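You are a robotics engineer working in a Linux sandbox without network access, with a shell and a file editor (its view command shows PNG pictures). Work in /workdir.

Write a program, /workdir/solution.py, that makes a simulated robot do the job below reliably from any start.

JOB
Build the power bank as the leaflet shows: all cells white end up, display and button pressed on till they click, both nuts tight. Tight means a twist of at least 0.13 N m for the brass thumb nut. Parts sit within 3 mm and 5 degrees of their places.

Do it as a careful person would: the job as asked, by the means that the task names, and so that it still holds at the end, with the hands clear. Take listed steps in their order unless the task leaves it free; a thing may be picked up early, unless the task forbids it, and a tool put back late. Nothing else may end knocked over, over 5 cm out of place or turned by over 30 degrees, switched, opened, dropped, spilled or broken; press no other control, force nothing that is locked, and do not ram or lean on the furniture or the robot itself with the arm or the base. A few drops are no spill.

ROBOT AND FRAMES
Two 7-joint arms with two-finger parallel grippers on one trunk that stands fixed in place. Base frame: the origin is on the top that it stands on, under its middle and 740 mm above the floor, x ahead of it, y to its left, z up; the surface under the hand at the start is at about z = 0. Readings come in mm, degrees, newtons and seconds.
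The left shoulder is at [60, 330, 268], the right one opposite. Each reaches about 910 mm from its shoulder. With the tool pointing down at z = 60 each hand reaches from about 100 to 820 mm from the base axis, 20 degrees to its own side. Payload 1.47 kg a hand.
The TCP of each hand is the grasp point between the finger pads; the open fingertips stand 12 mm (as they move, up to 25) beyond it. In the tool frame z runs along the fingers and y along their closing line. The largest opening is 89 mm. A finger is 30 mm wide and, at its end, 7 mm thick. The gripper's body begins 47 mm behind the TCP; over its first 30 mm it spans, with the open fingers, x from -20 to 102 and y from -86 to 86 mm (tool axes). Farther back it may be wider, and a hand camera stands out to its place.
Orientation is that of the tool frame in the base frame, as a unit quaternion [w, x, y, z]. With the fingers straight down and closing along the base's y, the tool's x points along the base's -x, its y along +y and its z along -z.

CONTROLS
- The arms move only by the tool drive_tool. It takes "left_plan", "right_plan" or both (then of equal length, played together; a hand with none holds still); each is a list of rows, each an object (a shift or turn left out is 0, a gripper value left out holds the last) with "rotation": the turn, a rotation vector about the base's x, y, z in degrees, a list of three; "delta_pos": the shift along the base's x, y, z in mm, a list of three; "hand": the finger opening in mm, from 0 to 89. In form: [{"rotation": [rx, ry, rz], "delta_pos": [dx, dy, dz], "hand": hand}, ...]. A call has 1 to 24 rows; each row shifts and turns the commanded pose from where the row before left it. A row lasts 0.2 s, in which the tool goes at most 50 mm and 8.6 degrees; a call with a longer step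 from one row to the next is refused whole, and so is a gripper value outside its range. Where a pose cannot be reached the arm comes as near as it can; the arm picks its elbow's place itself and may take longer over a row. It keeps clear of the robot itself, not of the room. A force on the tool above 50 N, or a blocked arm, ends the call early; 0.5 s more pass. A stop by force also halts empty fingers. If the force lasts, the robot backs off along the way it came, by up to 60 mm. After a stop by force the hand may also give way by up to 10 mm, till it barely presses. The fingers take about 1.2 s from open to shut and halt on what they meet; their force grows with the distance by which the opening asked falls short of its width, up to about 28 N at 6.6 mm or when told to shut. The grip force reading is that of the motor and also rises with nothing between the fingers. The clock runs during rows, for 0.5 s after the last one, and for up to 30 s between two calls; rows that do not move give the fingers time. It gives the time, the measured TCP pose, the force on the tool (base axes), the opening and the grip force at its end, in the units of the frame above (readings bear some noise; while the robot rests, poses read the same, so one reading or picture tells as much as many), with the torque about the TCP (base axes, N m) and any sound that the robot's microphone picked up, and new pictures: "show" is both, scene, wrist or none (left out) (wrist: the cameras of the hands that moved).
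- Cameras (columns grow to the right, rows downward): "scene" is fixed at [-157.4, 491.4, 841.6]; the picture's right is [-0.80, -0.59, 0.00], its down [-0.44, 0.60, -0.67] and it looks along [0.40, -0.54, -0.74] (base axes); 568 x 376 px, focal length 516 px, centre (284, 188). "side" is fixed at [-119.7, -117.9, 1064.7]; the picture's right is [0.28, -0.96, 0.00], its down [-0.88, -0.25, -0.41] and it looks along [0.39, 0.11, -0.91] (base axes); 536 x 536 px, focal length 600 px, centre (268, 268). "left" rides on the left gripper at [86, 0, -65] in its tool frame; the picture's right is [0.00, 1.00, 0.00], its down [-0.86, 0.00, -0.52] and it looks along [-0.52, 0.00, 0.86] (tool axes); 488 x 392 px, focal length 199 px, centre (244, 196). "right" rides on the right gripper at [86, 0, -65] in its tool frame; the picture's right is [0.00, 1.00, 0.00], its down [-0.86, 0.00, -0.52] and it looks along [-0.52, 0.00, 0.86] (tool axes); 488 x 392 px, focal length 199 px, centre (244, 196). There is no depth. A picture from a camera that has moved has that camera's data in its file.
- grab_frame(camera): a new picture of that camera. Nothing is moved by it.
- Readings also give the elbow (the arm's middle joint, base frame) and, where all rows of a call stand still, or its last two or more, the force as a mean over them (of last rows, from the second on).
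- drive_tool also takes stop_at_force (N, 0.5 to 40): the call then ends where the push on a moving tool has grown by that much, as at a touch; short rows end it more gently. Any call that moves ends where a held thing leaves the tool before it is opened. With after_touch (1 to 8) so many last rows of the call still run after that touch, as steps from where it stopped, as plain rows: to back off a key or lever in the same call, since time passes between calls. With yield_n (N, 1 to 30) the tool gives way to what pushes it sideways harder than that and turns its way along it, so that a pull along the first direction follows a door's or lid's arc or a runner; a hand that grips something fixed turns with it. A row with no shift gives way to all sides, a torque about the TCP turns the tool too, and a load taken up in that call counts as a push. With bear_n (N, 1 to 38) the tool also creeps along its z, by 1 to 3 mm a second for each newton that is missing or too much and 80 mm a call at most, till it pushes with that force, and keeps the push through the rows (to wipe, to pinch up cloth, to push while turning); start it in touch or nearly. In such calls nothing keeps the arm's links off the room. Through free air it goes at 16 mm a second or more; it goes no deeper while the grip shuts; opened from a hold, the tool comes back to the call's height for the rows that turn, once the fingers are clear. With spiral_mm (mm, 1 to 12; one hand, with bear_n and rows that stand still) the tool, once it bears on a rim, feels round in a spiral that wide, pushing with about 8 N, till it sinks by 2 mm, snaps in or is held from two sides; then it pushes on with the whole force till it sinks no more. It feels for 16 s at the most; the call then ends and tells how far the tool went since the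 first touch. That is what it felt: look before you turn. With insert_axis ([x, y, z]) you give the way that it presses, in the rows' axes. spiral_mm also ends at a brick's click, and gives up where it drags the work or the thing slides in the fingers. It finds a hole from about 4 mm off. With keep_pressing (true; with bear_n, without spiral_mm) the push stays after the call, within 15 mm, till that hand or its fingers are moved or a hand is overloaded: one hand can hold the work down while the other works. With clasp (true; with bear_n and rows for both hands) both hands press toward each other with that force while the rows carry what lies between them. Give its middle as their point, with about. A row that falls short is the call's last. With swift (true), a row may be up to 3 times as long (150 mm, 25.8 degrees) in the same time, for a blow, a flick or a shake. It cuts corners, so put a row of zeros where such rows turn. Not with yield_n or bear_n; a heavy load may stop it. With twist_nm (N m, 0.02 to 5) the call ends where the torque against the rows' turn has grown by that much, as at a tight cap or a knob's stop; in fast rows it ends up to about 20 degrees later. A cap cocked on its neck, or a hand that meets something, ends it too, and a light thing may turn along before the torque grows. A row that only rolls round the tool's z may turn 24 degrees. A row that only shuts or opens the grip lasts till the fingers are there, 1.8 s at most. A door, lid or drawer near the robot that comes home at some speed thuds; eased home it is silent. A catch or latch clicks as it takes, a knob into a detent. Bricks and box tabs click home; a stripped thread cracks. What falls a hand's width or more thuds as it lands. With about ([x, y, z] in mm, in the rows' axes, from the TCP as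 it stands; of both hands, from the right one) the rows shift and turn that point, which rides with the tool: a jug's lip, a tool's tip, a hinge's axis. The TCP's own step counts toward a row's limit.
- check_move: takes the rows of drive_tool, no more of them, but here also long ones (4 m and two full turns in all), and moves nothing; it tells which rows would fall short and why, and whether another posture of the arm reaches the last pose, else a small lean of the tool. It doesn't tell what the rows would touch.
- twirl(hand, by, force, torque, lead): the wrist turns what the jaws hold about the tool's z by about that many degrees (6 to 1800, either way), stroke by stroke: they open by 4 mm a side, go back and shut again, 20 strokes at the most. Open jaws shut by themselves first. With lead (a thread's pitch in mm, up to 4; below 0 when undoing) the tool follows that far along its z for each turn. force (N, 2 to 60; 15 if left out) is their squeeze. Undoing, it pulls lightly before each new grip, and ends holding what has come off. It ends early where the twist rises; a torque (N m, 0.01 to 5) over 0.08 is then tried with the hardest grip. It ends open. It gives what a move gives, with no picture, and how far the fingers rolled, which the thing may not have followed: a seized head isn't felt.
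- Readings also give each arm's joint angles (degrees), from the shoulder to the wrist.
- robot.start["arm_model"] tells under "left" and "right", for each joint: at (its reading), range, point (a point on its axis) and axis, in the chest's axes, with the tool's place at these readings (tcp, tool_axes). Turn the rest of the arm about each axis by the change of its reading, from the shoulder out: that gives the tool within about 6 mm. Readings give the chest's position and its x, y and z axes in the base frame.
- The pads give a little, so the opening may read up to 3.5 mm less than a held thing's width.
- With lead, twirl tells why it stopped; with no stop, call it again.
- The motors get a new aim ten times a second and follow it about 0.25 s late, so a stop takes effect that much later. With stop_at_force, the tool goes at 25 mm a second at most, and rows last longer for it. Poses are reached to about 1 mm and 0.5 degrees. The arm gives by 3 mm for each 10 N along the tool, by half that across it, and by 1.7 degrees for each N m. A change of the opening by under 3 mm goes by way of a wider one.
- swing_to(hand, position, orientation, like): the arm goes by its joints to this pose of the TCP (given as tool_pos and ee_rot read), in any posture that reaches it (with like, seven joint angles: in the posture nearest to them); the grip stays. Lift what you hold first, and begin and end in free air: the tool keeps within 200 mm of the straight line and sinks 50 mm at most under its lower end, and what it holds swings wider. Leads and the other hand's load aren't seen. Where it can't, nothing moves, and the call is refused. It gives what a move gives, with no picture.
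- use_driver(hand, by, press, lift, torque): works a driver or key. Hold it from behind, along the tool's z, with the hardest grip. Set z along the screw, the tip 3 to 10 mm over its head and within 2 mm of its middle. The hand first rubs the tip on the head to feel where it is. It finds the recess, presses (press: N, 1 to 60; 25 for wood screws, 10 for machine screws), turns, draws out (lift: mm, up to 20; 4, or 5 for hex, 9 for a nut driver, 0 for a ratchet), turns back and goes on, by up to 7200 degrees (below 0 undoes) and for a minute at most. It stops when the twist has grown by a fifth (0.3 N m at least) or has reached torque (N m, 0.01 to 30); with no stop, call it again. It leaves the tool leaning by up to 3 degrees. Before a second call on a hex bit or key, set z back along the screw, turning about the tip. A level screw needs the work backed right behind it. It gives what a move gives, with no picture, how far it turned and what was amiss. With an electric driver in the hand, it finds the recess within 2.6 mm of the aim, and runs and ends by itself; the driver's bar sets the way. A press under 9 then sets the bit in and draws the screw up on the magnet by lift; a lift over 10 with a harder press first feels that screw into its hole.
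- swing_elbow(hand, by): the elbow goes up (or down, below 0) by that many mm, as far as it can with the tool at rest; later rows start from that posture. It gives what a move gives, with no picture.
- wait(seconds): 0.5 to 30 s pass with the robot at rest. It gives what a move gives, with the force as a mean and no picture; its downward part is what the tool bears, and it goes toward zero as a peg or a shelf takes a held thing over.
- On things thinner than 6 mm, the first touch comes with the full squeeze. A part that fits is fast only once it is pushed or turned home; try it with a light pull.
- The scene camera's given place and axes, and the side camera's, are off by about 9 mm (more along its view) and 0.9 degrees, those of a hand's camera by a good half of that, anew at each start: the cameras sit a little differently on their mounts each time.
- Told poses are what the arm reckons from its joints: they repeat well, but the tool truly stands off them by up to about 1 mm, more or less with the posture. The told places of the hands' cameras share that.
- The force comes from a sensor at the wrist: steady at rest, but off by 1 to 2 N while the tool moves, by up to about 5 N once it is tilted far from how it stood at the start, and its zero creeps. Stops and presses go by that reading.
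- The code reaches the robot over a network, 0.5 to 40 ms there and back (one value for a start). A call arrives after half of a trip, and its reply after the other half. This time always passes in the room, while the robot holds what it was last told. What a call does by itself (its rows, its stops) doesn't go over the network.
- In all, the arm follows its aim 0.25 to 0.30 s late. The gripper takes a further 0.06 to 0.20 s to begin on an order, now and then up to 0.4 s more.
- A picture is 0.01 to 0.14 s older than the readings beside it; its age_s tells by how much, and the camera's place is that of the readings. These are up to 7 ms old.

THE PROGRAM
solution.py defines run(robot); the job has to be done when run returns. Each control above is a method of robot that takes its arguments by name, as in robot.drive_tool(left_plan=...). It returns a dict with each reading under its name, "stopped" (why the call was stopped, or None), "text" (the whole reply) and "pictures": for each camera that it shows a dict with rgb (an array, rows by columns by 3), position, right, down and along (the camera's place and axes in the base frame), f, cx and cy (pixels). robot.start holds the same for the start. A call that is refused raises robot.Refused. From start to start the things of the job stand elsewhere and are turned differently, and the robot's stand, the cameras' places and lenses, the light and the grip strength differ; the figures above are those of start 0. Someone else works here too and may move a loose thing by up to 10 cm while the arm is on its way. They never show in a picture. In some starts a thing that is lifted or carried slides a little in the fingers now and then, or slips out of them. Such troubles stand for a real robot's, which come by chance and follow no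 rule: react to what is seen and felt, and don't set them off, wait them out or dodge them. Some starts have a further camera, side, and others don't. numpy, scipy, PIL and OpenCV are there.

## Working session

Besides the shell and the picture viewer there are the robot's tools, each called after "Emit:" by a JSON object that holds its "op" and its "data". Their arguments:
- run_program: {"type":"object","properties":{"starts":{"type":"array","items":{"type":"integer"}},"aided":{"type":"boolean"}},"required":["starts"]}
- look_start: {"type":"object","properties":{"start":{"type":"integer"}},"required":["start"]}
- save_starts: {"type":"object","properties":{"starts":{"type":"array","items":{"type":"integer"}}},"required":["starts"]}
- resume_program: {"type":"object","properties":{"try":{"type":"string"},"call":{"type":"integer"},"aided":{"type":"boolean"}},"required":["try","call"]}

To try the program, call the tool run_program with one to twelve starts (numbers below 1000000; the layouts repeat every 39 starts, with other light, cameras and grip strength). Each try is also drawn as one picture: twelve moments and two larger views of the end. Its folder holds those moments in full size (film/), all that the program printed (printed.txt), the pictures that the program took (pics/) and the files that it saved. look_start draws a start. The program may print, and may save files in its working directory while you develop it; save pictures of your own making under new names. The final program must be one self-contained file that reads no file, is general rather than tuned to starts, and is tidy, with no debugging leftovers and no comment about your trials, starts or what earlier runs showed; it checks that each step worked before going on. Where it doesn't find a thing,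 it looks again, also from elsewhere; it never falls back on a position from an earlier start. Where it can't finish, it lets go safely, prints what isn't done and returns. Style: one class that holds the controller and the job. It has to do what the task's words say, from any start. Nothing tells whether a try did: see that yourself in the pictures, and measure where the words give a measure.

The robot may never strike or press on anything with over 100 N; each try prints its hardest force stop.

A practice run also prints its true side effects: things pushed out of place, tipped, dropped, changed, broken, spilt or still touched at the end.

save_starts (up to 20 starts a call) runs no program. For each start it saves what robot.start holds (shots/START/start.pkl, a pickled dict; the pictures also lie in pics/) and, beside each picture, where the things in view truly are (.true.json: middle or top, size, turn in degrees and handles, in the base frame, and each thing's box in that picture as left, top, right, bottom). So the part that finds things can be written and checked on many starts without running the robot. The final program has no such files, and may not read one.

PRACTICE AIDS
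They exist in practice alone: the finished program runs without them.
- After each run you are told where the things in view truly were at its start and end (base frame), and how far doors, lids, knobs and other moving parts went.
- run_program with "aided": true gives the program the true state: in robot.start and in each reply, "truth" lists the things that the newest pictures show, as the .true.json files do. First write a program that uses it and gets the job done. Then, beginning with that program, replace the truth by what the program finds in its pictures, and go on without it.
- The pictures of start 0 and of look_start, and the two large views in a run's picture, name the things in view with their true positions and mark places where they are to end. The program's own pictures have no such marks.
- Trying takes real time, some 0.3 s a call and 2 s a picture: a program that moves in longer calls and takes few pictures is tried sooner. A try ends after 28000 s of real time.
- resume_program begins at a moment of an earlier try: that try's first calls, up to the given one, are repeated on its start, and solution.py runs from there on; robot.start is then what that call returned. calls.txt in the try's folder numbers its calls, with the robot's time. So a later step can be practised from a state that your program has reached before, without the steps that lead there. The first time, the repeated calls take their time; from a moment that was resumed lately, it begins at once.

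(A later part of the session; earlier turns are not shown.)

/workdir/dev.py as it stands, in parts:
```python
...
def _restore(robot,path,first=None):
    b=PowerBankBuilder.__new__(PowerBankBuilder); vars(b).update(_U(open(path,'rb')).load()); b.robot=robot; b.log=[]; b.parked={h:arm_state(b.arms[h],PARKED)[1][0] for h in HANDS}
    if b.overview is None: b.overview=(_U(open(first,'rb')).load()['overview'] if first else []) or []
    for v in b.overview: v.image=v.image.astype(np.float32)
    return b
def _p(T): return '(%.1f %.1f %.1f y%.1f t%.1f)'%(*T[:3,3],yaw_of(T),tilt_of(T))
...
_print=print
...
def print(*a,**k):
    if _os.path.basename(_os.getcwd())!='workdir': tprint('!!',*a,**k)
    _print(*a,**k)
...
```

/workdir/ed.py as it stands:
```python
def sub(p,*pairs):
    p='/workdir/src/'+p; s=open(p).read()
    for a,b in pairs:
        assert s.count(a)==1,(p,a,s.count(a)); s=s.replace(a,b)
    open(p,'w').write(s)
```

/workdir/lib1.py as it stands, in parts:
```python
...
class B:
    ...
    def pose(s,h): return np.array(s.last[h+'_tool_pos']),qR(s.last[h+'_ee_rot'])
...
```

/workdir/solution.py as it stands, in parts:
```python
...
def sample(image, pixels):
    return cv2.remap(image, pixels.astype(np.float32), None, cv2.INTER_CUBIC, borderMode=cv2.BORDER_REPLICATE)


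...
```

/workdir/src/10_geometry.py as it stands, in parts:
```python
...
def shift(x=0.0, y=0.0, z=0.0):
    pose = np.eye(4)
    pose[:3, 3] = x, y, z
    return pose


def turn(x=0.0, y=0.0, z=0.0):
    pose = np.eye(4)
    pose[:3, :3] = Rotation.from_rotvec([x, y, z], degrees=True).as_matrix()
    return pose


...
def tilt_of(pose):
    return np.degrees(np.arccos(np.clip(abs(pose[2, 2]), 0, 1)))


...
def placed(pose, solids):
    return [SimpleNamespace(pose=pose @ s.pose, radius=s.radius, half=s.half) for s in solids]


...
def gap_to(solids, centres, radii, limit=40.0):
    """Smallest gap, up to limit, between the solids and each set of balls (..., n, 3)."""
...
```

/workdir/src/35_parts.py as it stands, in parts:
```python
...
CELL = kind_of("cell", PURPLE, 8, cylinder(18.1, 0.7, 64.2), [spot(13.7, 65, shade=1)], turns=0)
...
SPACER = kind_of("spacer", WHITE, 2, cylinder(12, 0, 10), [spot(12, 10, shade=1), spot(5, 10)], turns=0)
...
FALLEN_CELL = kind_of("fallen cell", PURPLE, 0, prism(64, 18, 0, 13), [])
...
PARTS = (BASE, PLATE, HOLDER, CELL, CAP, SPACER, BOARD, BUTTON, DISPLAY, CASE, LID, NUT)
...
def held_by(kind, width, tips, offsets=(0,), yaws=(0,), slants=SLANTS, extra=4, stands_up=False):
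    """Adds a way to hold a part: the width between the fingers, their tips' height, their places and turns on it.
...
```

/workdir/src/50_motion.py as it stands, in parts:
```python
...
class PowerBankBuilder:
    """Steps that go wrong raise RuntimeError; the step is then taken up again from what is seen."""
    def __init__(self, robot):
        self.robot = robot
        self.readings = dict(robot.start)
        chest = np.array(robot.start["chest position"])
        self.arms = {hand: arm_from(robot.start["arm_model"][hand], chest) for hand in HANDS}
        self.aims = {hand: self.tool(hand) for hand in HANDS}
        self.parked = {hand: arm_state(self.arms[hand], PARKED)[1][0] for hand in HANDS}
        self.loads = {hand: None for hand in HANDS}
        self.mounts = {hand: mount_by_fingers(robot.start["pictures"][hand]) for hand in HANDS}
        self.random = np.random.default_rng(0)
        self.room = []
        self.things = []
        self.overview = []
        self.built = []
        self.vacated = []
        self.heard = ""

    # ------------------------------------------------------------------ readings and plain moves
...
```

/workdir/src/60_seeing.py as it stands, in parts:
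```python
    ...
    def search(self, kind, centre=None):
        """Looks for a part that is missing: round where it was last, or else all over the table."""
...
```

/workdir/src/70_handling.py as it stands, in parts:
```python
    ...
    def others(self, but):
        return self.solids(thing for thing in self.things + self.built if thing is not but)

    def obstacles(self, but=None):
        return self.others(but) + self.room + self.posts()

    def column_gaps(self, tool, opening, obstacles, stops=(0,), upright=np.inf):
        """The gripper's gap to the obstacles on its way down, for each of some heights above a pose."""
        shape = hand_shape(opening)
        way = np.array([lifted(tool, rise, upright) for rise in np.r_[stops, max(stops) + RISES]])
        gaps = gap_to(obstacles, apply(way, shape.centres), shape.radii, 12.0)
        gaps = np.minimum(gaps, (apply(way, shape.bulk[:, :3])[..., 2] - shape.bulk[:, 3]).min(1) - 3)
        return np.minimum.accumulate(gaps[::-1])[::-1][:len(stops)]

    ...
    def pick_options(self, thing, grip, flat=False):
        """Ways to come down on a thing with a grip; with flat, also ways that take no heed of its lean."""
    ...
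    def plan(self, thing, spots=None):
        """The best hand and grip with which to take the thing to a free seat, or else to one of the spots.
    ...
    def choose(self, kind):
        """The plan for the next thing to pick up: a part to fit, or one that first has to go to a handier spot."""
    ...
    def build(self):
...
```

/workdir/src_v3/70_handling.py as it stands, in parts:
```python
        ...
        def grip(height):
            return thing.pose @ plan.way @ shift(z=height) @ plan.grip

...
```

```bash
cd /workdir && sed -n '/def advance/,$p' src/70_handling.py; sed -n '/def choose(/,/def choose_for_base/p' src/*.py | head -70; grep -n "not where it was" src/*.py
```

```text
    def advance(self, kind):
        """Fits a part of the kind, or brings it or something in its way to a handier spot."""
        hand = next((hand for hand in HANDS if self.loads[hand]), None)
        if hand is None:
            if not any(thing.kind.part is kind for thing in self.things):
                self.search(kind)
            if not any(thing.kind.part is kind for thing in self.things):
                raise RuntimeError("no %s is found" % kind.name)
            plan = self.choose_for_base() if kind is BASE else self.choose(kind)
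            if plan is None:
                base = next(thing for thing in self.things if thing.kind is BASE)
                self.forget(base)
                self.built.append(SimpleNamespace(kind=BASE, seat=np.eye(4), pose=base.pose))
                return
            if plan.cost == np.inf:
                raise RuntimeError("no %s is within reach" % kind.name)
            trace("plan", plan.thing.kind.name, plan.hand, plan.cost, plan.opening, tilt_of(plan.grip.pose), plan.grip.width, plan.spots and plan.goal[:2, 3])
            hand = plan.hand
            self.pick(plan)
        if self.loads[hand].spots is None:
            self.install(hand)
        else:
            self.put_down(hand)

    def recover(self):
        """After a step went wrong: brings the hands up, and looks for what they have lost."""
        self.call("wait", seconds=1.5)
        for hand in HANDS:
            load, self.aims[hand] = self.loads[hand], self.tool(hand)
            lost = load and (load.slipped or abs(self.width(hand) - load.grip.width) > 5)
            if lost:
                self.loads[hand] = None
            self.back_out(hand)
            if lost:
                self.find_lost(hand, load.kind.part)

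    def find_lost(self, hand, kind):
        """A part that slipped out of the fingers lies on the table, or has fallen into a seat below them."""
        tool = self.tool(hand)
        for goal in self.free_seats(kind) if self.built and kind not in (BASE, BUTTON, DISPLAY) else []:
            seat = inverse(self.built[0].pose) @ goal
            if np.linalg.norm((goal - tool)[:2, 3]) < 45 and self.is_seated(kind, seat, self.look(hand)):
                return self.add_part(kind, seat)
        return self.search(kind, tool)

    def persist(self, step, done):
        """Repeats a step till it is done, taking it up again after any trouble; tells whether it got done."""
        troubled = False
        for _ in range(ATTEMPTS):
            if done():
                return True
            try:
                if troubled:
                    self.recover()
                troubled = False
                if not done():
                    step()
            except (RuntimeError, ValueError, self.robot.Refused) as trouble:
                print("Trouble: %s." % trouble)
                troubled = True
        return done()

    def count(self, kind):
        return sum(part.kind is kind for part in self.built)

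    def fit_part(self, kind):
        before = self.count(kind)
        return self.persist(lambda: self.advance(kind), lambda: self.count(kind) > before)

    def assemble(self):
        """Goes through the leaflet's steps; gives what is not done."""
        for step, kind in enumerate(PARTS):
            while self.count(kind) < kind.count:
                if not self.fit_part(kind):
                    return [kind.name for kind in PARTS[step:]]
        return ["tightening a nut" for nut in self.built[-NUT.count:]
                if not self.persist(lambda nut=nut: self.check_nut(nut), lambda nut=nut: nut.tight)]

    def clear_hands(self):
        """Puts down what the hands still hold, and stands the arms upright."""
        self.recover()
        for hand in HANDS:
            if self.loads[hand]:
                self.put_down(hand)
        for hand in HANDS:
            self.park(hand)

    def build(self):
        left_over = ["everything"]
        try:
            self.survey()
            left_over = self.assemble()
        finally:
            self.persist(self.clear_hands, lambda: all(self.is_parked(hand) and not self.loads[hand] for hand in HANDS))
            print("Not done: %s." % ", ".join(left_over) if left_over else "The power bank is built.")


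def run(robot):
    PowerBankBuilder(robot).build()
    def choose(self, kind):
        """The plan for the next thing to pick up: a part to fit, or one that first has to go to a handier spot."""
        things = sorted((thing for thing in self.things if thing.kind.part is kind),
                        key=lambda thing: distance(thing.pose, self.built[0].pose) + 300 * len(thing.failed))
        plans = []
        for thing in things:
            plans.append(self.plan(thing))
            if plans[-1].cost < EASY_COST:
                return plans[-1]
        for thing in things[:2]:
            def apart(other, thing=thing):
                return min(distance(other.pose, thing.pose) - thing.kind.length / 2,
                           distance(other.pose, self.built[0].pose) - BASE.length / 2) - other.kind.length / 2

            near = [other for other in self.things if other.kind.part in PARTS and other is not thing]
            for other in [thing] + [other for other in sorted(near, key=apart)[:3] if apart(other) < 80]:
                detour = self.plan(other, self.handy_spots(other.kind))
                if detour.cost + 2 < min(plan.cost for plan in plans):
                    as_it_is = dict(vars(other))
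                    other.kind, other.pose = detour.grip.carries, detour.goal
                    rest = EASY_COST if other is thing and thing.kind is FALLEN_CELL else self.plan(thing).cost
                    if rest == np.inf and other is not thing:
                        rest = self.plan(thing, self.handy_spots(thing.kind)).cost + EASY_COST
                    vars(other).update(as_it_is)
                    detour.cost += rest
                    plans.append(detour)
                    if thing.kind is FALLEN_CELL and detour.cost < 5 * EASY_COST:
                        break
        return min(plans, key=lambda plan: plan.cost)

    def choose_for_base(self):
src/60_seeing.py:162:            raise RuntimeError("the %s is not where it was" % moved[0].kind.name)
src/60_seeing.py:213:        raise RuntimeError("the power bank is not where it was")
```

```bash
cd /workdir && sed -n 128,170p src/60_seeing.py; sed -n '/def pick(/,/def take_hold/p' src/70_handling.py | head -50; sed -n '/def search(/,/^$/p' src/60_seeing.py; sed -n '/def take_stock(/,/^$/p' src/60_seeing.py; grep -h "found" runs/056_start480/trace.txt | cut -c1-80 | tail -22 | grep -v " cell"
```

```text
            self.take_stock(views, [FALLEN_CELL], area)
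        for thing in self.things[count:]:
            if thing.kind is FALLEN_CELL:
                self.find_white_end(thing, views)

    def find_white_end(self, fallen, views):
        """Turns a fallen cell's pose so that its x points to the white end, looking at its ends till that is plain."""
        evidence = white_end(fallen, views, self.others(fallen))
        stations = [level(fallen.pose, 0) @ turn(z=end + aside) @ shift(-back, 0, 185) @ turn(z=yaw) @ DOWN
                    for yaw, aside, back, end in grid((0, 50, -50), (0, 25, -25), (110, 150), (0, 180))]
        for hand in self.hands_at_work() if fallen.pose[2, 3] < 3 else []:
            for station in stations:
                if abs(evidence) < 0.8 and self.has_room(station) and self.visit(hand, station):
                    evidence += white_end(fallen, [self.look(hand)], self.others(fallen))
                    trace("white end", evidence)
        fallen.ends_known = abs(evidence) > 0.4
        if evidence < 0:
            fallen.pose = fallen.pose @ turn(z=180)

    def watch(self, view):
        """Looks anew for the parts near the hand that the view does not show in their places."""
        moved = []
        for thing in self.things:
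            blinds = self.others(thing)
            if (thing.kind.part in PARTS and np.linalg.norm((thing.pose - view.tool)[:2, 3]) < 200
                    and share_seen(thing, view, blinds) > 0.4
                    and fit_lying(thing.kind, thing.pose, [view], 1.5, blinds)[1] < 0.32):
                moved.append(thing)
        if moved:
            self.rise(view.hand)
            for thing in moved:
                self.forget(thing)
            for thing in moved:
                self.search(thing.kind, thing.pose)
            raise RuntimeError("the %s is not where it was" % moved[0].kind.name)

    def refit(self, thing, views, off):
        """Corrects a loose thing's pose from new views."""
        pose, support, amount = fit_lying(thing.kind, thing.pose, views, off, self.others(thing))
        trace("refit", thing, pose, support, amount)
        if support > 0.36 and amount > 12:
            thing.pose = pose
        self.watch(views[-1])
    def pick(self, plan):
        thing, hand, kind, grip = plan.thing, plan.hand, plan.thing.kind, plan.grip
        clear = max((top_of(kind) if grip.tips > kind.height else kind.height) - grip.tips + 12, 25)

        def tool(height):
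            return lifted(thing.pose @ plan.turned @ grip.pose, height, kind.upright)

        def feel_down(height, force, mm):
            return self.feel(hand, (tool(height) - self.aims[hand])[:3, 3], force, mm)

        thing.failed.append(tool(0))
        self.travel(hand, plan.posture, above(tool(0), grip.hanging, kind.upright), plan.opening)
        views = [self.look(hand)]
        self.refit(thing, views, 3)
        self.move(hand, above(tool(0), grip.hanging, kind.upright))
        leeway = shift(*(-8 * tool(0)[:3, 2] * (1, 1, 0)))
        if not self.can_move(hand, leeway @ tool(kind.upright), leeway @ tool(0)):
            raise RuntimeError("the arm cannot get down to the %s that way" % kind.name)
        self.creep(hand, tool(clear))
        self.refit(thing, views + [self.look(hand)], 1.5)
        self.move(hand, tool(clear))
        if not (any(feel_down(height, 3, 3) for height in sorted({kind.upright, 3}, reverse=True))
                or feel_down(-4 if kind is PLATE and thing.pose[2, 3] < 3 else 0, 2, 1)):
            self.close_in(hand, tool(0))
        short = (self.tool(hand) - tool(0))[2, 3]
        trace("down", (self.tool(hand) - tool(0))[:3, 3])
        if short > 2.5 or np.linalg.norm((self.tool(hand) - tool(0))[:2, 3]) > 4.5:
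            raise RuntimeError("something is in the way of the fingers")
        self.set_opening(hand, grip.width - 2)
        self.set_opening(hand, 0)
        trace("grip", short, self.width(hand), self.force(hand))
        if not -4.5 < self.width(hand) - grip.width < 2:
            self.set_opening(hand, plan.opening)
            raise RuntimeError("the grip on the %s failed" % kind.name)
        self.forget(thing)
        self.vacated += [] if kind.leans or kind.part is CELL else self.solids([thing])
        self.take_hold(hand, thing.pose @ plan.turned, grip, plan.spots)
        way = [lifted(self.aims[hand], height, kind.upright) for height in (3, 10, 20, 35)]
        way += poses_between(way[-1], above(self.aims[hand], grip.hanging, kind.upright), 25, 8)
        stopped = self.drive(hand, way)
        if stopped:
            raise RuntimeError(stopped)

    def close_in(self, hand, target):
        """Close to an arm's foot the robot holds a slanting hand off. It gets nearest by going down first, then in."""
        for axes in ((0, 0, 1), (1, 1, 0)):
            if np.linalg.norm((self.tool(hand) - target)[:2, 3]) > 2:
                self.aims[hand] = self.tool(hand)
                self.feel(hand, (target - self.aims[hand])[:3, 3] * axes, 2, 1)
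                self.aims[hand] = self.tool(hand)
    def search(self, kind, centre=None):
        """Looks for a part that is missing: round where it was last, or else all over the table."""
        area = self.table_area(centre, 160)
        trace("search", kind.name, area)
        views, count = self.look_round(area, 0.9), len(self.things)
        self.take_stock(views, [kind.part], area)
        if kind.part is CELL:
            self.take_stock(views, [FALLEN_CELL], area)
        for thing in self.things[count:]:
            if thing.kind is FALLEN_CELL:
                self.find_white_end(thing, views)

    def take_stock(self, views, kinds, area):
        """Adds to the known things those of the kinds that are still missing and that the views show."""
        found = [thing for kind in kinds if self.missing(kind) for thing in find(kind, views, area) if is_sure(thing)]
        found = [thing for thing in found if gap_to(self.room, thing.pose[None, :3, 3] + (0, 0, 5), 0) > -25]
        for thing in sorted(found, key=lambda thing: -thing.support):
            if self.missing(thing.kind) and not any(overlap(thing, other) for other in self.things + self.built[:1]):
                trace("found", thing)
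                self.things.append(thing)

  found contact plate (316.7 -195.1 1.7 y94.6 t0.3) 0.69 0.64
  found lid (479.2 191.3 8.8 y-87.9 t1.1) 0.65 0.92
  found case (431.9 9.7 1.6 y138.1 t0.0) 0.62 0.66
  found display (485.0 -180.4 0.3 y152.5 t0.0) 0.61 0.65
  found button (490.8 -106.2 0.4 y-0.0 t0.0) 0.56 0.83
  found spacer (559.1 -234.6 0.3 y0.0 t0.0) 0.54 0.88
  found thumb nut (276.0 -30.8 -0.2 y0.0 t0.0) 0.53 0.78
  found spacer (71.4 -96.8 -0.0 y-0.0 t0.0) 0.49 0.87
  found base (134.1 100.6 2.1 y68.4 t0.0) 0.44 0.85
  found rack (279.6 190.8 -1.1 y89.2 t0.0) 0.34 0.58
  found tray (395.8 391.6 0.4 y90.7 t0.0) 0.29 0.54
  found control board (378.9 273.2 4.0 y-61.2 t5.5) 0.46 0.80
```

```bash
cd /workdir && export OMP_NUM_THREADS=1 && python3 - <<'E'
from ed import sub
sub('60_seeing.py',
('''        """Looks anew for the parts near the hand that the view does not show in their places."""
''','''        """Looks anew for the parts near the hand that the view does not show in their places.

        A part that turns up just where it was shows faintly there, and is given more credit from then on."""
'''),
('''            blinds = self.others(thing)
            if (thing.kind.part in PARTS and np''','''            blinds = self.others(thing)
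            faint = any(np.linalg.norm((thing.pose - pose)[:2, 3]) < 3 for pose in self.faint)
            if (thing.kind.part in PARTS and np'''),
('''[view], 1.5, blinds)[1] < 0.32):''','''[view], 1.5, blinds)[1] < (0.12 if faint else 0.32)):'''),
('''                self.search(thing.kind, thing.pose)
            raise''','''                self.search(thing.kind, thing.pose)
            self.faint += [other.pose for other in self.things
                           if any(np.linalg.norm((other.pose - thing.pose)[:2, 3]) < 3 for thing in moved)]
            raise'''))
sub('50_motion.py',('        self.vacated = []\n','        self.vacated = []\n        self.faint = []\n'))
E
./final.sh; sed -n '/def pick_options(/,/def choose(/p' src/70_handling.py | head -110; grep -n "held_by(SPACER\|held_by(FALLEN\|^SLANTS" -A1 src/35_parts.py
cat src/*.py dev.py > /tmp/c.py; cat >> /tmp/c.py <<'E'
b=_restore(None,sorted(_glob.glob('runs/056_start480/state_*.pkl'))[-1]); b.faint=[]
t=next(t for t in b.things if t.kind is SPACER)
_print('gap',gap_to(b.room,t.pose[None,:3,3]+(0,0,5),0),[round(float(gap_to(b.room,t.pose[None,:3,3]+(0,0,z),0).min())) for z in (5,40,80,120,200)])
_print([(o.kind.name,o.pose[:2,3].round()) for o in b.things])
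_print([ (g.pose[:3,3].round(), round(tilt_of(g.pose)), len(b.pick_options(t,g))) for g in SPACER.grips])
E
timeout 25 python3 /tmp/c.py
```

```text
1957 solution.py
    def pick_options(self, thing, grip, flat=False):
        """Ways to come down on a thing with a grip; with flat, also ways that take no heed of its lean."""
        kind, obstacles, options = thing.kind, self.obstacles(thing), []
        load, hull = load_balls(kind, inverse(grip.pose)), gripper_hull(grip.width + 9)
        leans = [(0, np.eye(4))] + [(3, as_if_flat(thing))] * int(flat and tilt_of(thing.pose) > 3)
        ways = ways_round(kind) if kind.part is kind else [np.eye(4)]
        for extra, turned in [(extra, lean @ way) for extra, lean in leans for way in ways]:
            tool = thing.pose @ turned @ grip.pose
            way = [above(tool, grip.hanging, kind.upright), lifted(tool, kind.upright), tool]
            if tilt_of(tool) > 15 and gap_to(obstacles, apply(np.array(poses_between(way[1], way[0], 15, 9)),
                                                              load[:, :3]), load[:, 3]).min() < 2:
                continue
            plays = [play for play in (9, 5)
                     if self.column_gaps(tool, grip.width + play, self.solids([thing]), upright=kind.upright)[0] > 0]
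            gaps = [self.column_gaps(tool, grip.width + play, obstacles, upright=kind.upright)[0] for play in plays]
            costs = [(1.5 * (play == 5) + 0.06 * max(0, 12 - gap) ** 2, play)
                     for play, gap in zip(plays, gaps) if gap > 0.8]
            extra += 2 * max(0, 5 - gap_between(apply(tool, hull[:, :3]), hull[:, 3], *self.feet()))
            for failed in thing.failed:
                extra += 4 * (distance(tool, failed) < 20) * (1 + (tool[:3, 0] @ failed[:3, 0] > 0.9))
            if costs:
                options.append(SimpleNamespace(cost=min(costs)[0] + extra, way=way, turned=turned,
                                               opening=grip.width + min(costs)[1]))
        return options

    def place_options(self, load, goals, but=None):
        obstacles, options, drops = self.obstacles(but), [], np.arange(load.kind.drop + 1)
        for goal in [goal @ turned for goal in goals for turned in ways_round(load.kind)]:
            gaps = self.column_gaps(goal @ inverse(load.in_hand), load.grip.width + 5, obstacles, drops)
            costs = 0.05 * np.maximum(0, 8 - gaps) ** 2 + 5 * np.maximum(0, 1.5 - gaps)
            drop = np.argmin(costs + 0.6 * drops)
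            tool = shift(z=drop) @ goal @ inverse(load.in_hand)
            if gaps[drop] > -0.5 and tool[2, 2] < 0:
                cost = costs[drop] + 0.1 * drop + (self.standing_up_cost(goal) if load.kind is FALLEN_CELL else 0)
                way = [above(tool, load.grip.hanging), tool]
                options.append(SimpleNamespace(cost=cost, way=way, goal=goal, drop=drop))
        return options

    def standing_up_cost(self, pose):
        """How hard it would be to take a fallen cell from that pose with the grip that stands it up."""
        grip = FALLEN_CELL.grips[0]
        picks = self.pick_options(SimpleNamespace(kind=FALLEN_CELL, pose=pose, failed=[]), grip)
        return min(self.best_approach(hand, picks, hand_shape(grip.width + 9), self.joints(hand))[0] for hand in HANDS)

    def plan(self, thing, spots=None):
        """The best hand and grip with which to take the thing to a free seat, or else to one of the spots.

        A fallen cell is only stood up once its ends are told apart; till then it is moved as it lies."""
        best, kind = SimpleNamespace(cost=np.inf), thing.kind
        goals = self.free_seats(kind.part) if spots is None else spots
        grips = [grip for grip in kind.grips if grip.carries is kind or thing.ends_known]
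        for grip in [grip for grip in grips if grip.fits or spots is not None]:
            if grip.cost + 2 > best.cost:
                break
            load = SimpleNamespace(kind=grip.carries, grip=grip, in_hand=inverse(grip.pose) @ grip.stance)
            picks = self.pick_options(thing, grip, spots is not None)
            places = self.place_options(load, goals, thing) if picks else []
            for hand in HANDS if places else []:
                cost, pick, posture = self.best_approach(hand, picks, hand_shape(grip.width + 9), self.joints(hand))
                if grip.cost + cost < best.cost:
                    rest, place, _ = self.best_approach(hand, places, hand_shape(grip.width + 5, load), posture)
                    if grip.cost + cost + rest < best.cost:
                        best = SimpleNamespace(cost=grip.cost + cost + rest, thing=thing, hand=hand, grip=grip,
                                               spots=spots, posture=posture, turned=pick.turned,
                                               opening=pick.opening, goal=place.goal)
        return best

    def free_seats(self, kind):
        return [self.built[0].pose @ seat for seat in kind.seats
                if not any(part.kind is kind and distance(part.seat, seat) < 1 for part in self.built)]

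    def strain(self, points):
        """For each hand, how awkward it is to work at the points: close to its foot, far off, or by the camera post."""
        spans = np.array([np.linalg.norm((points - self.arms[hand].foot)[..., :2], axis=-1) for hand in HANDS])
        return (np.maximum(0, 290 - spans) / 15 + np.maximum(0, spans - 630) ** 2 / 1000
                + np.maximum(0, 170 - np.linalg.norm(points[..., :2], axis=-1)) / 20)

    def free_spots(self, kind, cost):
        """Some poses on bare table at which a part has room; cost rates the places of its ends, lower being better."""
        points = map_points((60, -720, 560, 360))
        bare = colour_shares(self.overview, points, [BLUE])[0] > 0.6
        for solid in self.vacated:
            bare |= depth_outside(solid, points + (0, 0, 1)) < 10
        for solid in self.obstacles():
            bare &= depth_outside(solid, points + (0, 0, 1)) > 0
        room = cv2.distanceTransform(np.pad(bare, 1).astype(np.uint8), cv2.DIST_L2, 5)[1:-1, 1:-1] * MAP_STEP
        yaws = np.arange(0, 180, 15 if kind.turns else 180)
        poses = np.array([shift(x, y) for x, y in grid(np.arange(120, 501, 10), np.arange(-660, 301, 10))])
        poses = (poses[:, None] @ np.array([turn(z=yaw) for yaw in yaws])).reshape(-1, 4, 4)
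        ends = apply(poses, grid(np.linspace(-1, 1, 3) * (kind.length - kind.width) / 2, [0], [0]))
        rows, columns = ((ends - points[0, 0])[..., :2] / MAP_STEP).astype(int).transpose(2, 0, 1)
        gaps = room[rows, columns].min(1) - kind.width / 2
        costs = np.where(gaps > 14, cost(ends) + np.maximum(0, 45 - gaps) / 12, np.inf)
        if kind is FALLEN_CELL:
            some = np.argsort(costs + self.random.uniform(0, 25, len(costs)))[:60]
            poses, costs = poses[some], costs[some]
            costs += np.mean([[min(self.standing_up_cost(p @ way), 30) for p in poses] for way in ways_round(kind)], 0)
        spots = []
        while len(spots) < 4 and costs.min() < np.inf:
            spots.append(poses[costs.argmin()])
            costs[np.linalg.norm(poses[:, :3, 3] - spots[-1][:3, 3], axis=1) < 35] = np.inf
        return spots

    def handy_spots(self, kind):
        """Free spots that both hands get to."""
        return self.free_spots(kind, lambda ends: self.strain(ends).max(-1).sum(0))

    def choose(self, kind):
9:SLANTS = {0: 0, 20: 1.5, 35: 2.5, -25: 3, -35: 3.5, 42: 5, -42: 5, 50: 5.5, 58: 6}
10-NO_SLANT = {0: 0}
--
132:held_by(FALLEN_CELL, 18.2, 3, (10, 20, -5), slants={45: 0, 52: 1}, stands_up=True)
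133:held_by(FALLEN_CELL, 18.2, 3, (0, 22, -22), (0, 180), extra=12)
134-held_by(CAP, 45, 2, ALONG)
135:held_by(SPACER, 12, 2)
136-held_by(BOARD, 24.5, 4, (-28,), (0, 180), NO_SLANT)
gap 19.39418582359778 [19, 19, 20, 32, 40]
[('thumb nut', array([ 475., -245.])), ('lid', array([480., 192.])), ('case', array([432.,  10.])), ('display', array([ 486., -181.])), ('button', array([ 491., -106.])), ('spacer', array([ 560., -235.])), ('thumb nut', array([276., -31.])), ('rack', array([280., 192.])), ('tray', array([395., 392.])), ('control board', array([379., 273.]))]
[(array([ 0.,  0., 27.]), 0, 0), (array([-1.,  0., 30.]), 20, 0), (array([ 6.,  0., 30.]), 35, 0), (array([-2.,  0., 30.]), 25, 0), (array([-6.,  0., 30.]), 35, 0), (array([ 9.,  0., 29.]), 42, 0), (array([-9.,  0., 29.]), 42, 0), (array([13.,  0., 28.]), 50, 0), (array([16.,  0., 27.]), 58, 0)]
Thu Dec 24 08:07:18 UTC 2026
```

View /workdir/runs/056_start480/film.png

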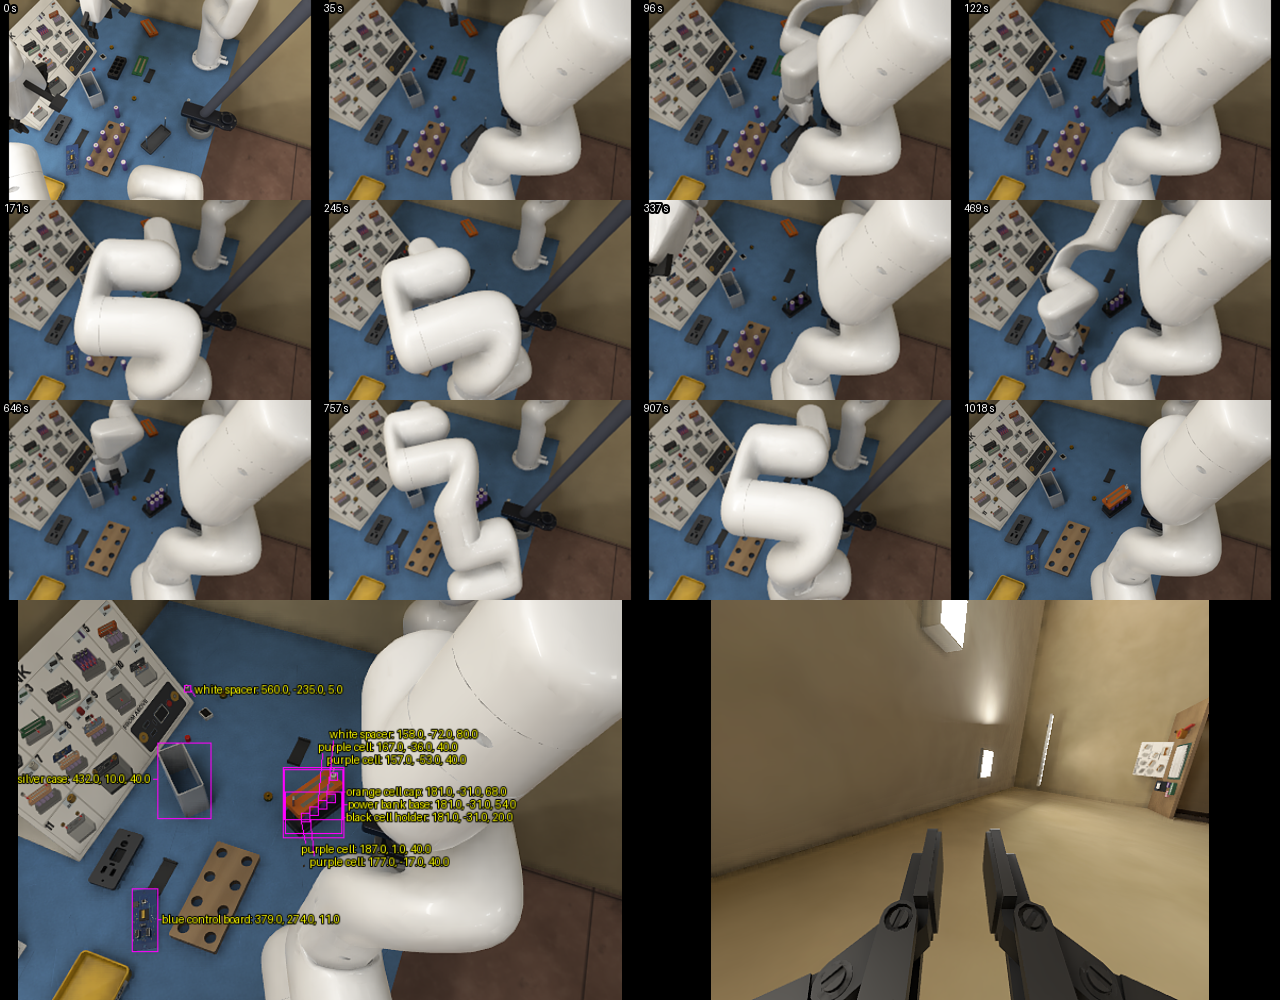

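```bash
cd /workdir && export OMP_NUM_THREADS=1; sed -n '/^def room_from/,/^def /p;/^def ways_round/,/^def /p;/^def leaflet/,/^def /p' src/*.py | head -90; sed -n '/def column_gaps(/,/^$/p;/def obstacles(/,/^$/p' src/*.py
cat src/*.py dev.py > /tmp/c.py; cat >> /tmp/c.py <<'E'
b=_restore(None,sorted(_glob.glob('runs/056_start480/state_*.pkl'))[-1]); b.faint=[]
t=next(t for t in b.things if t.kind is SPACER)
for i,s in enumerate(b.room): _print(i,np.round(gap_to([s],t.pose[None,:3,3]+(0,0,5),0),1))
for g in SPACER.grips:
    r=[(round(float(b.column_gaps(t.pose@turn(z=y)@g.pose,17,b.obstacles(t),upright=SPACER.upright)[0]),1),y) for y in range(0,360,15)]
    _print(round(tilt_of(g.pose)),sorted(r)[-4:])
E
timeout 25 python3 /tmp/c.py
```

```text
def ways_round(kind):
    """The turns about its own upright axis that leave a part looking the same."""
    return [turn(z=yaw) for yaw in np.arange(0, 360, 360 / (kind.turns or 24))]


def as_if_flat(thing):
def room_from(views):
    """The walls where the blue table is seen to end, and the leaflets that lean against the back one."""
    points = map_points((-100, -1100, 900, 500))
    blue, paper = colour_shares(views, points, [BLUE], [WHITE, DARK])
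    table = points[cv2.erode((blue > 0.4).astype(np.uint8), np.ones((9, 9)), borderValue=0) > 0]
    right, back = table[:, 1].min() - 8, table[:, 0].max() + 8
    room = [prism(4000, 200, 0, 2000, y=right - 100), prism(200, 4000, 0, 2000, x=back + 100)]
    front = np.roll(paper, -2, 0) * np.roll(blue, 2, 0) * (points[..., 0] > 400) * (points[..., 0] < back - 100)
    line = map_points((-30, -212, 31, 213))
    yaws = np.arange(-7, 7.1, 0.5)
    bands = [np.abs(line[..., 0] + line[..., 1] * np.radians(yaw)) < 3 for yaw in yaws]
    scores = np.array([cv2.filter2D(front, -1, band / band.sum(), borderType=cv2.BORDER_CONSTANT) for band in bands])
    if scores.max() < 0.3:
        return room + leaflet(shift(back - 230, right), 3000)
    scores[..., np.argmax(scores.max((0, 1)) > 0.6 * scores.max()) + 120:] = 0
    yaw, row, column = np.unravel_index(scores.argmax(), scores.shape)
    middle = shift(*points[row, column]) @ turn(z=yaws[yaw])
    end = shift(*middle[:2, 3]) @ shift(y=220)
    bare = MAP_STEP * np.argmin(np.r_[blue[row + 20, column + 118:] > 0.4, False])
    return (room + leaflet(middle @ shift(-3, -220), 440)
            + leaflet(end @ shift(40), 1000) + leaflet(end @ shift(-20, bare), 1000))


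def leaflet(corner, width):
def leaflet(corner, width):
    return placed(corner @ turn(y=30.5), [prism(200, width, 0, 310, x=100, y=width / 2)])


# ----------------------------------------------------------------------------------------------
# Where the cameras sit on the hands
# ----------------------------------------------------------------------------------------------

def finger_edges():
    def obstacles(self, but=None):
        return self.others(but) + self.room + self.posts()

    def column_gaps(self, tool, opening, obstacles, stops=(0,), upright=np.inf):
        """The gripper's gap to the obstacles on its way down, for each of some heights above a pose."""
        shape = hand_shape(opening)
        way = np.array([lifted(tool, rise, upright) for rise in np.r_[stops, max(stops) + RISES]])
        gaps = gap_to(obstacles, apply(way, shape.centres), shape.radii, 12.0)
        gaps = np.minimum(gaps, (apply(way, shape.bulk[:, :3])[..., 2] - shape.bulk[:, 3]).min(1) - 3)
        return np.minimum.accumulate(gaps[::-1])[::-1][:len(stops)]

0 40.0
1 40.0
2 19.4
3 40.0
4 40.0
0 [(-14.4, 90), (-14.4, 270), (-9.7, 60), (-7.7, 75)]
20 [(-8.8, 240), (-8.2, 285), (-7.1, 255), (-5.7, 270)]
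35 [(-4.8, 210), (-4.3, 195), (-3.9, 255), (-2.5, 270)]
25 [(-7.3, 30), (-6.9, 15), (-6.2, 75), (-4.8, 90)]
35 [(-4.8, 30), (-4.3, 15), (-3.9, 75), (-2.5, 90)]
42 [(-3.7, 210), (-3.5, 285), (-3.1, 195), (-2.1, 180)]
42 [(-3.7, 30), (-3.5, 105), (-3.1, 15), (-2.1, 0)]
50 [(-2.7, 225), (-2.2, 210), (-1.8, 180), (-1.8, 195)]
58 [(-6.0, 165), (-1.5, 180), (-0.6, 210), (-0.5, 195)]
```

```bash
cd /workdir && export OMP_NUM_THREADS=1; grep -n "^CELL = " -A1 src/35_parts.py; python3 - <<'E'
from ed import sub
sub('35_parts.py',('''held_by(FALLEN_CELL, 18.2, 3, (0, 22, -22), (0, 180), extra=12)
''','''held_by(FALLEN_CELL, 18.2, 3, (0, 22, -22), (0, 180), extra=12)
held_by(FALLEN_CELL, 65, 2, (0,), (90, 270), {0: 0, 20: 1.5, -25: 3}, extra=24)
'''))
sub('70_handling.py',('''            if plan.cost == np.inf:
                raise RuntimeError("no %s is within reach" % kind.name)
''','''            if plan.cost == np.inf:
                self.give_up_margin()
                raise RuntimeError("no %s is within reach" % kind.name)
'''),('''    def recover(self):
''','''    def give_up_margin(self):
        """For a part right at a leaflet's foot: does without the spare room kept from the leaflets."""
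        self.room[2:] = placed(shift(self.spare_room), self.room[2:])
        self.spare_room = 0.0

    def recover(self):
'''))
sub('50_motion.py',('        self.room = []\n','        self.room = []\n        self.spare_room = 6.0\n'))
E
./final.sh
cat src/*.py dev.py > /tmp/c.py; cat >> /tmp/c.py <<'E'
for n,kind in ((480,SPACER),(496,CELL)):
    fs=sorted(_glob.glob('runs/056_start%d/state_*.pkl'%n))
    b=_restore(None,fs[-1],fs[0]); b.faint=[]; b.spare_room=6.0
    for t in b.things: t.failed=[]
    if n==480: b.give_up_margin()
    p=b.choose(kind); _print(n,p.cost,p.cost<np.inf and (p.thing.kind.name,p.hand,p.grip.width,tilt_of(p.grip.pose),p.opening,_p(p.goal)),flush=True)
E
timeout 45 python3 /tmp/c.py
```

```text
53:CELL = kind_of("cell", PURPLE, 8, cylinder(18.1, 0.7, 64.2), [spot(13.7, 65, shade=1)], turns=0)
54-CAP = kind_of("cell cap", ORANGE, 1, prism(107, 45, 0, 14, 2.5), strips_and_holes(14))
1965 solution.py
480 inf False
496 36.058857913374595 ('fallen cell', 'right', 65, np.float64(0.0), 74, '(230.0 -60.0 0.0 y-30.0 t0.0)')
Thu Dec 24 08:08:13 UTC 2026
```

```bash
cd /workdir && python3 - <<'E'
from ed import sub
sub('70_handling.py',('                self.give_up_margin()\n',''),('''    def give_up_margin(self):
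        """For a part right at a leaflet's foot: does without the spare room kept from the leaflets."""
        self.room[2:] = placed(shift(self.spare_room), self.room[2:])
        self.spare_room = 0.0

''',''))
sub('50_motion.py',('        self.spare_room = 6.0\n',''))
E
./final.sh; cp solution.py clean_solution.py; diff -r src_v6 src | grep -c '^[<>]'; python3 -m pyflakes solution.py 2>/dev/null | head
D=$(date -d '09:10:30' +%s); rm -f STOP
cat >> solution.py <<E


import os as _os, time as _time
class _OutOfTime(Exception):
    pass
_plain_call = PowerBankBuilder.call
def _guarded_call(self, control, **arguments):
    if _os.path.exists("/workdir/STOP") or $D < _time.time() < $D + 3600:
        raise _OutOfTime()
    return _plain_call(self, control, **arguments)
PowerBankBuilder.call = _guarded_call
def run(robot):
    try:
        PowerBankBuilder(robot).build()
    except _OutOfTime:
        print("CUT OFF by the wall-clock guard")
E
python3 -m py_compile solution.py && echo ok
setsid nohup bash -c "while [ \$(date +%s) -lt $D ]; do sleep 3; done; touch /workdir/STOP" >/dev/null 2>&1 &
python3 -c "
import random; s=random.SystemRandom().sample(range(1000,100000),10); print(s,[x%39 for x in s])"
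```

```text
1958 solution.py
11
ok
[34111, 30096, 43393, 78158, 54495, 2114, 21561, 21761, 29366, 93786] [25, 27, 25, 2, 12, 8, 33, 38, 38, 30]
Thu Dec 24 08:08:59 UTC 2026
```

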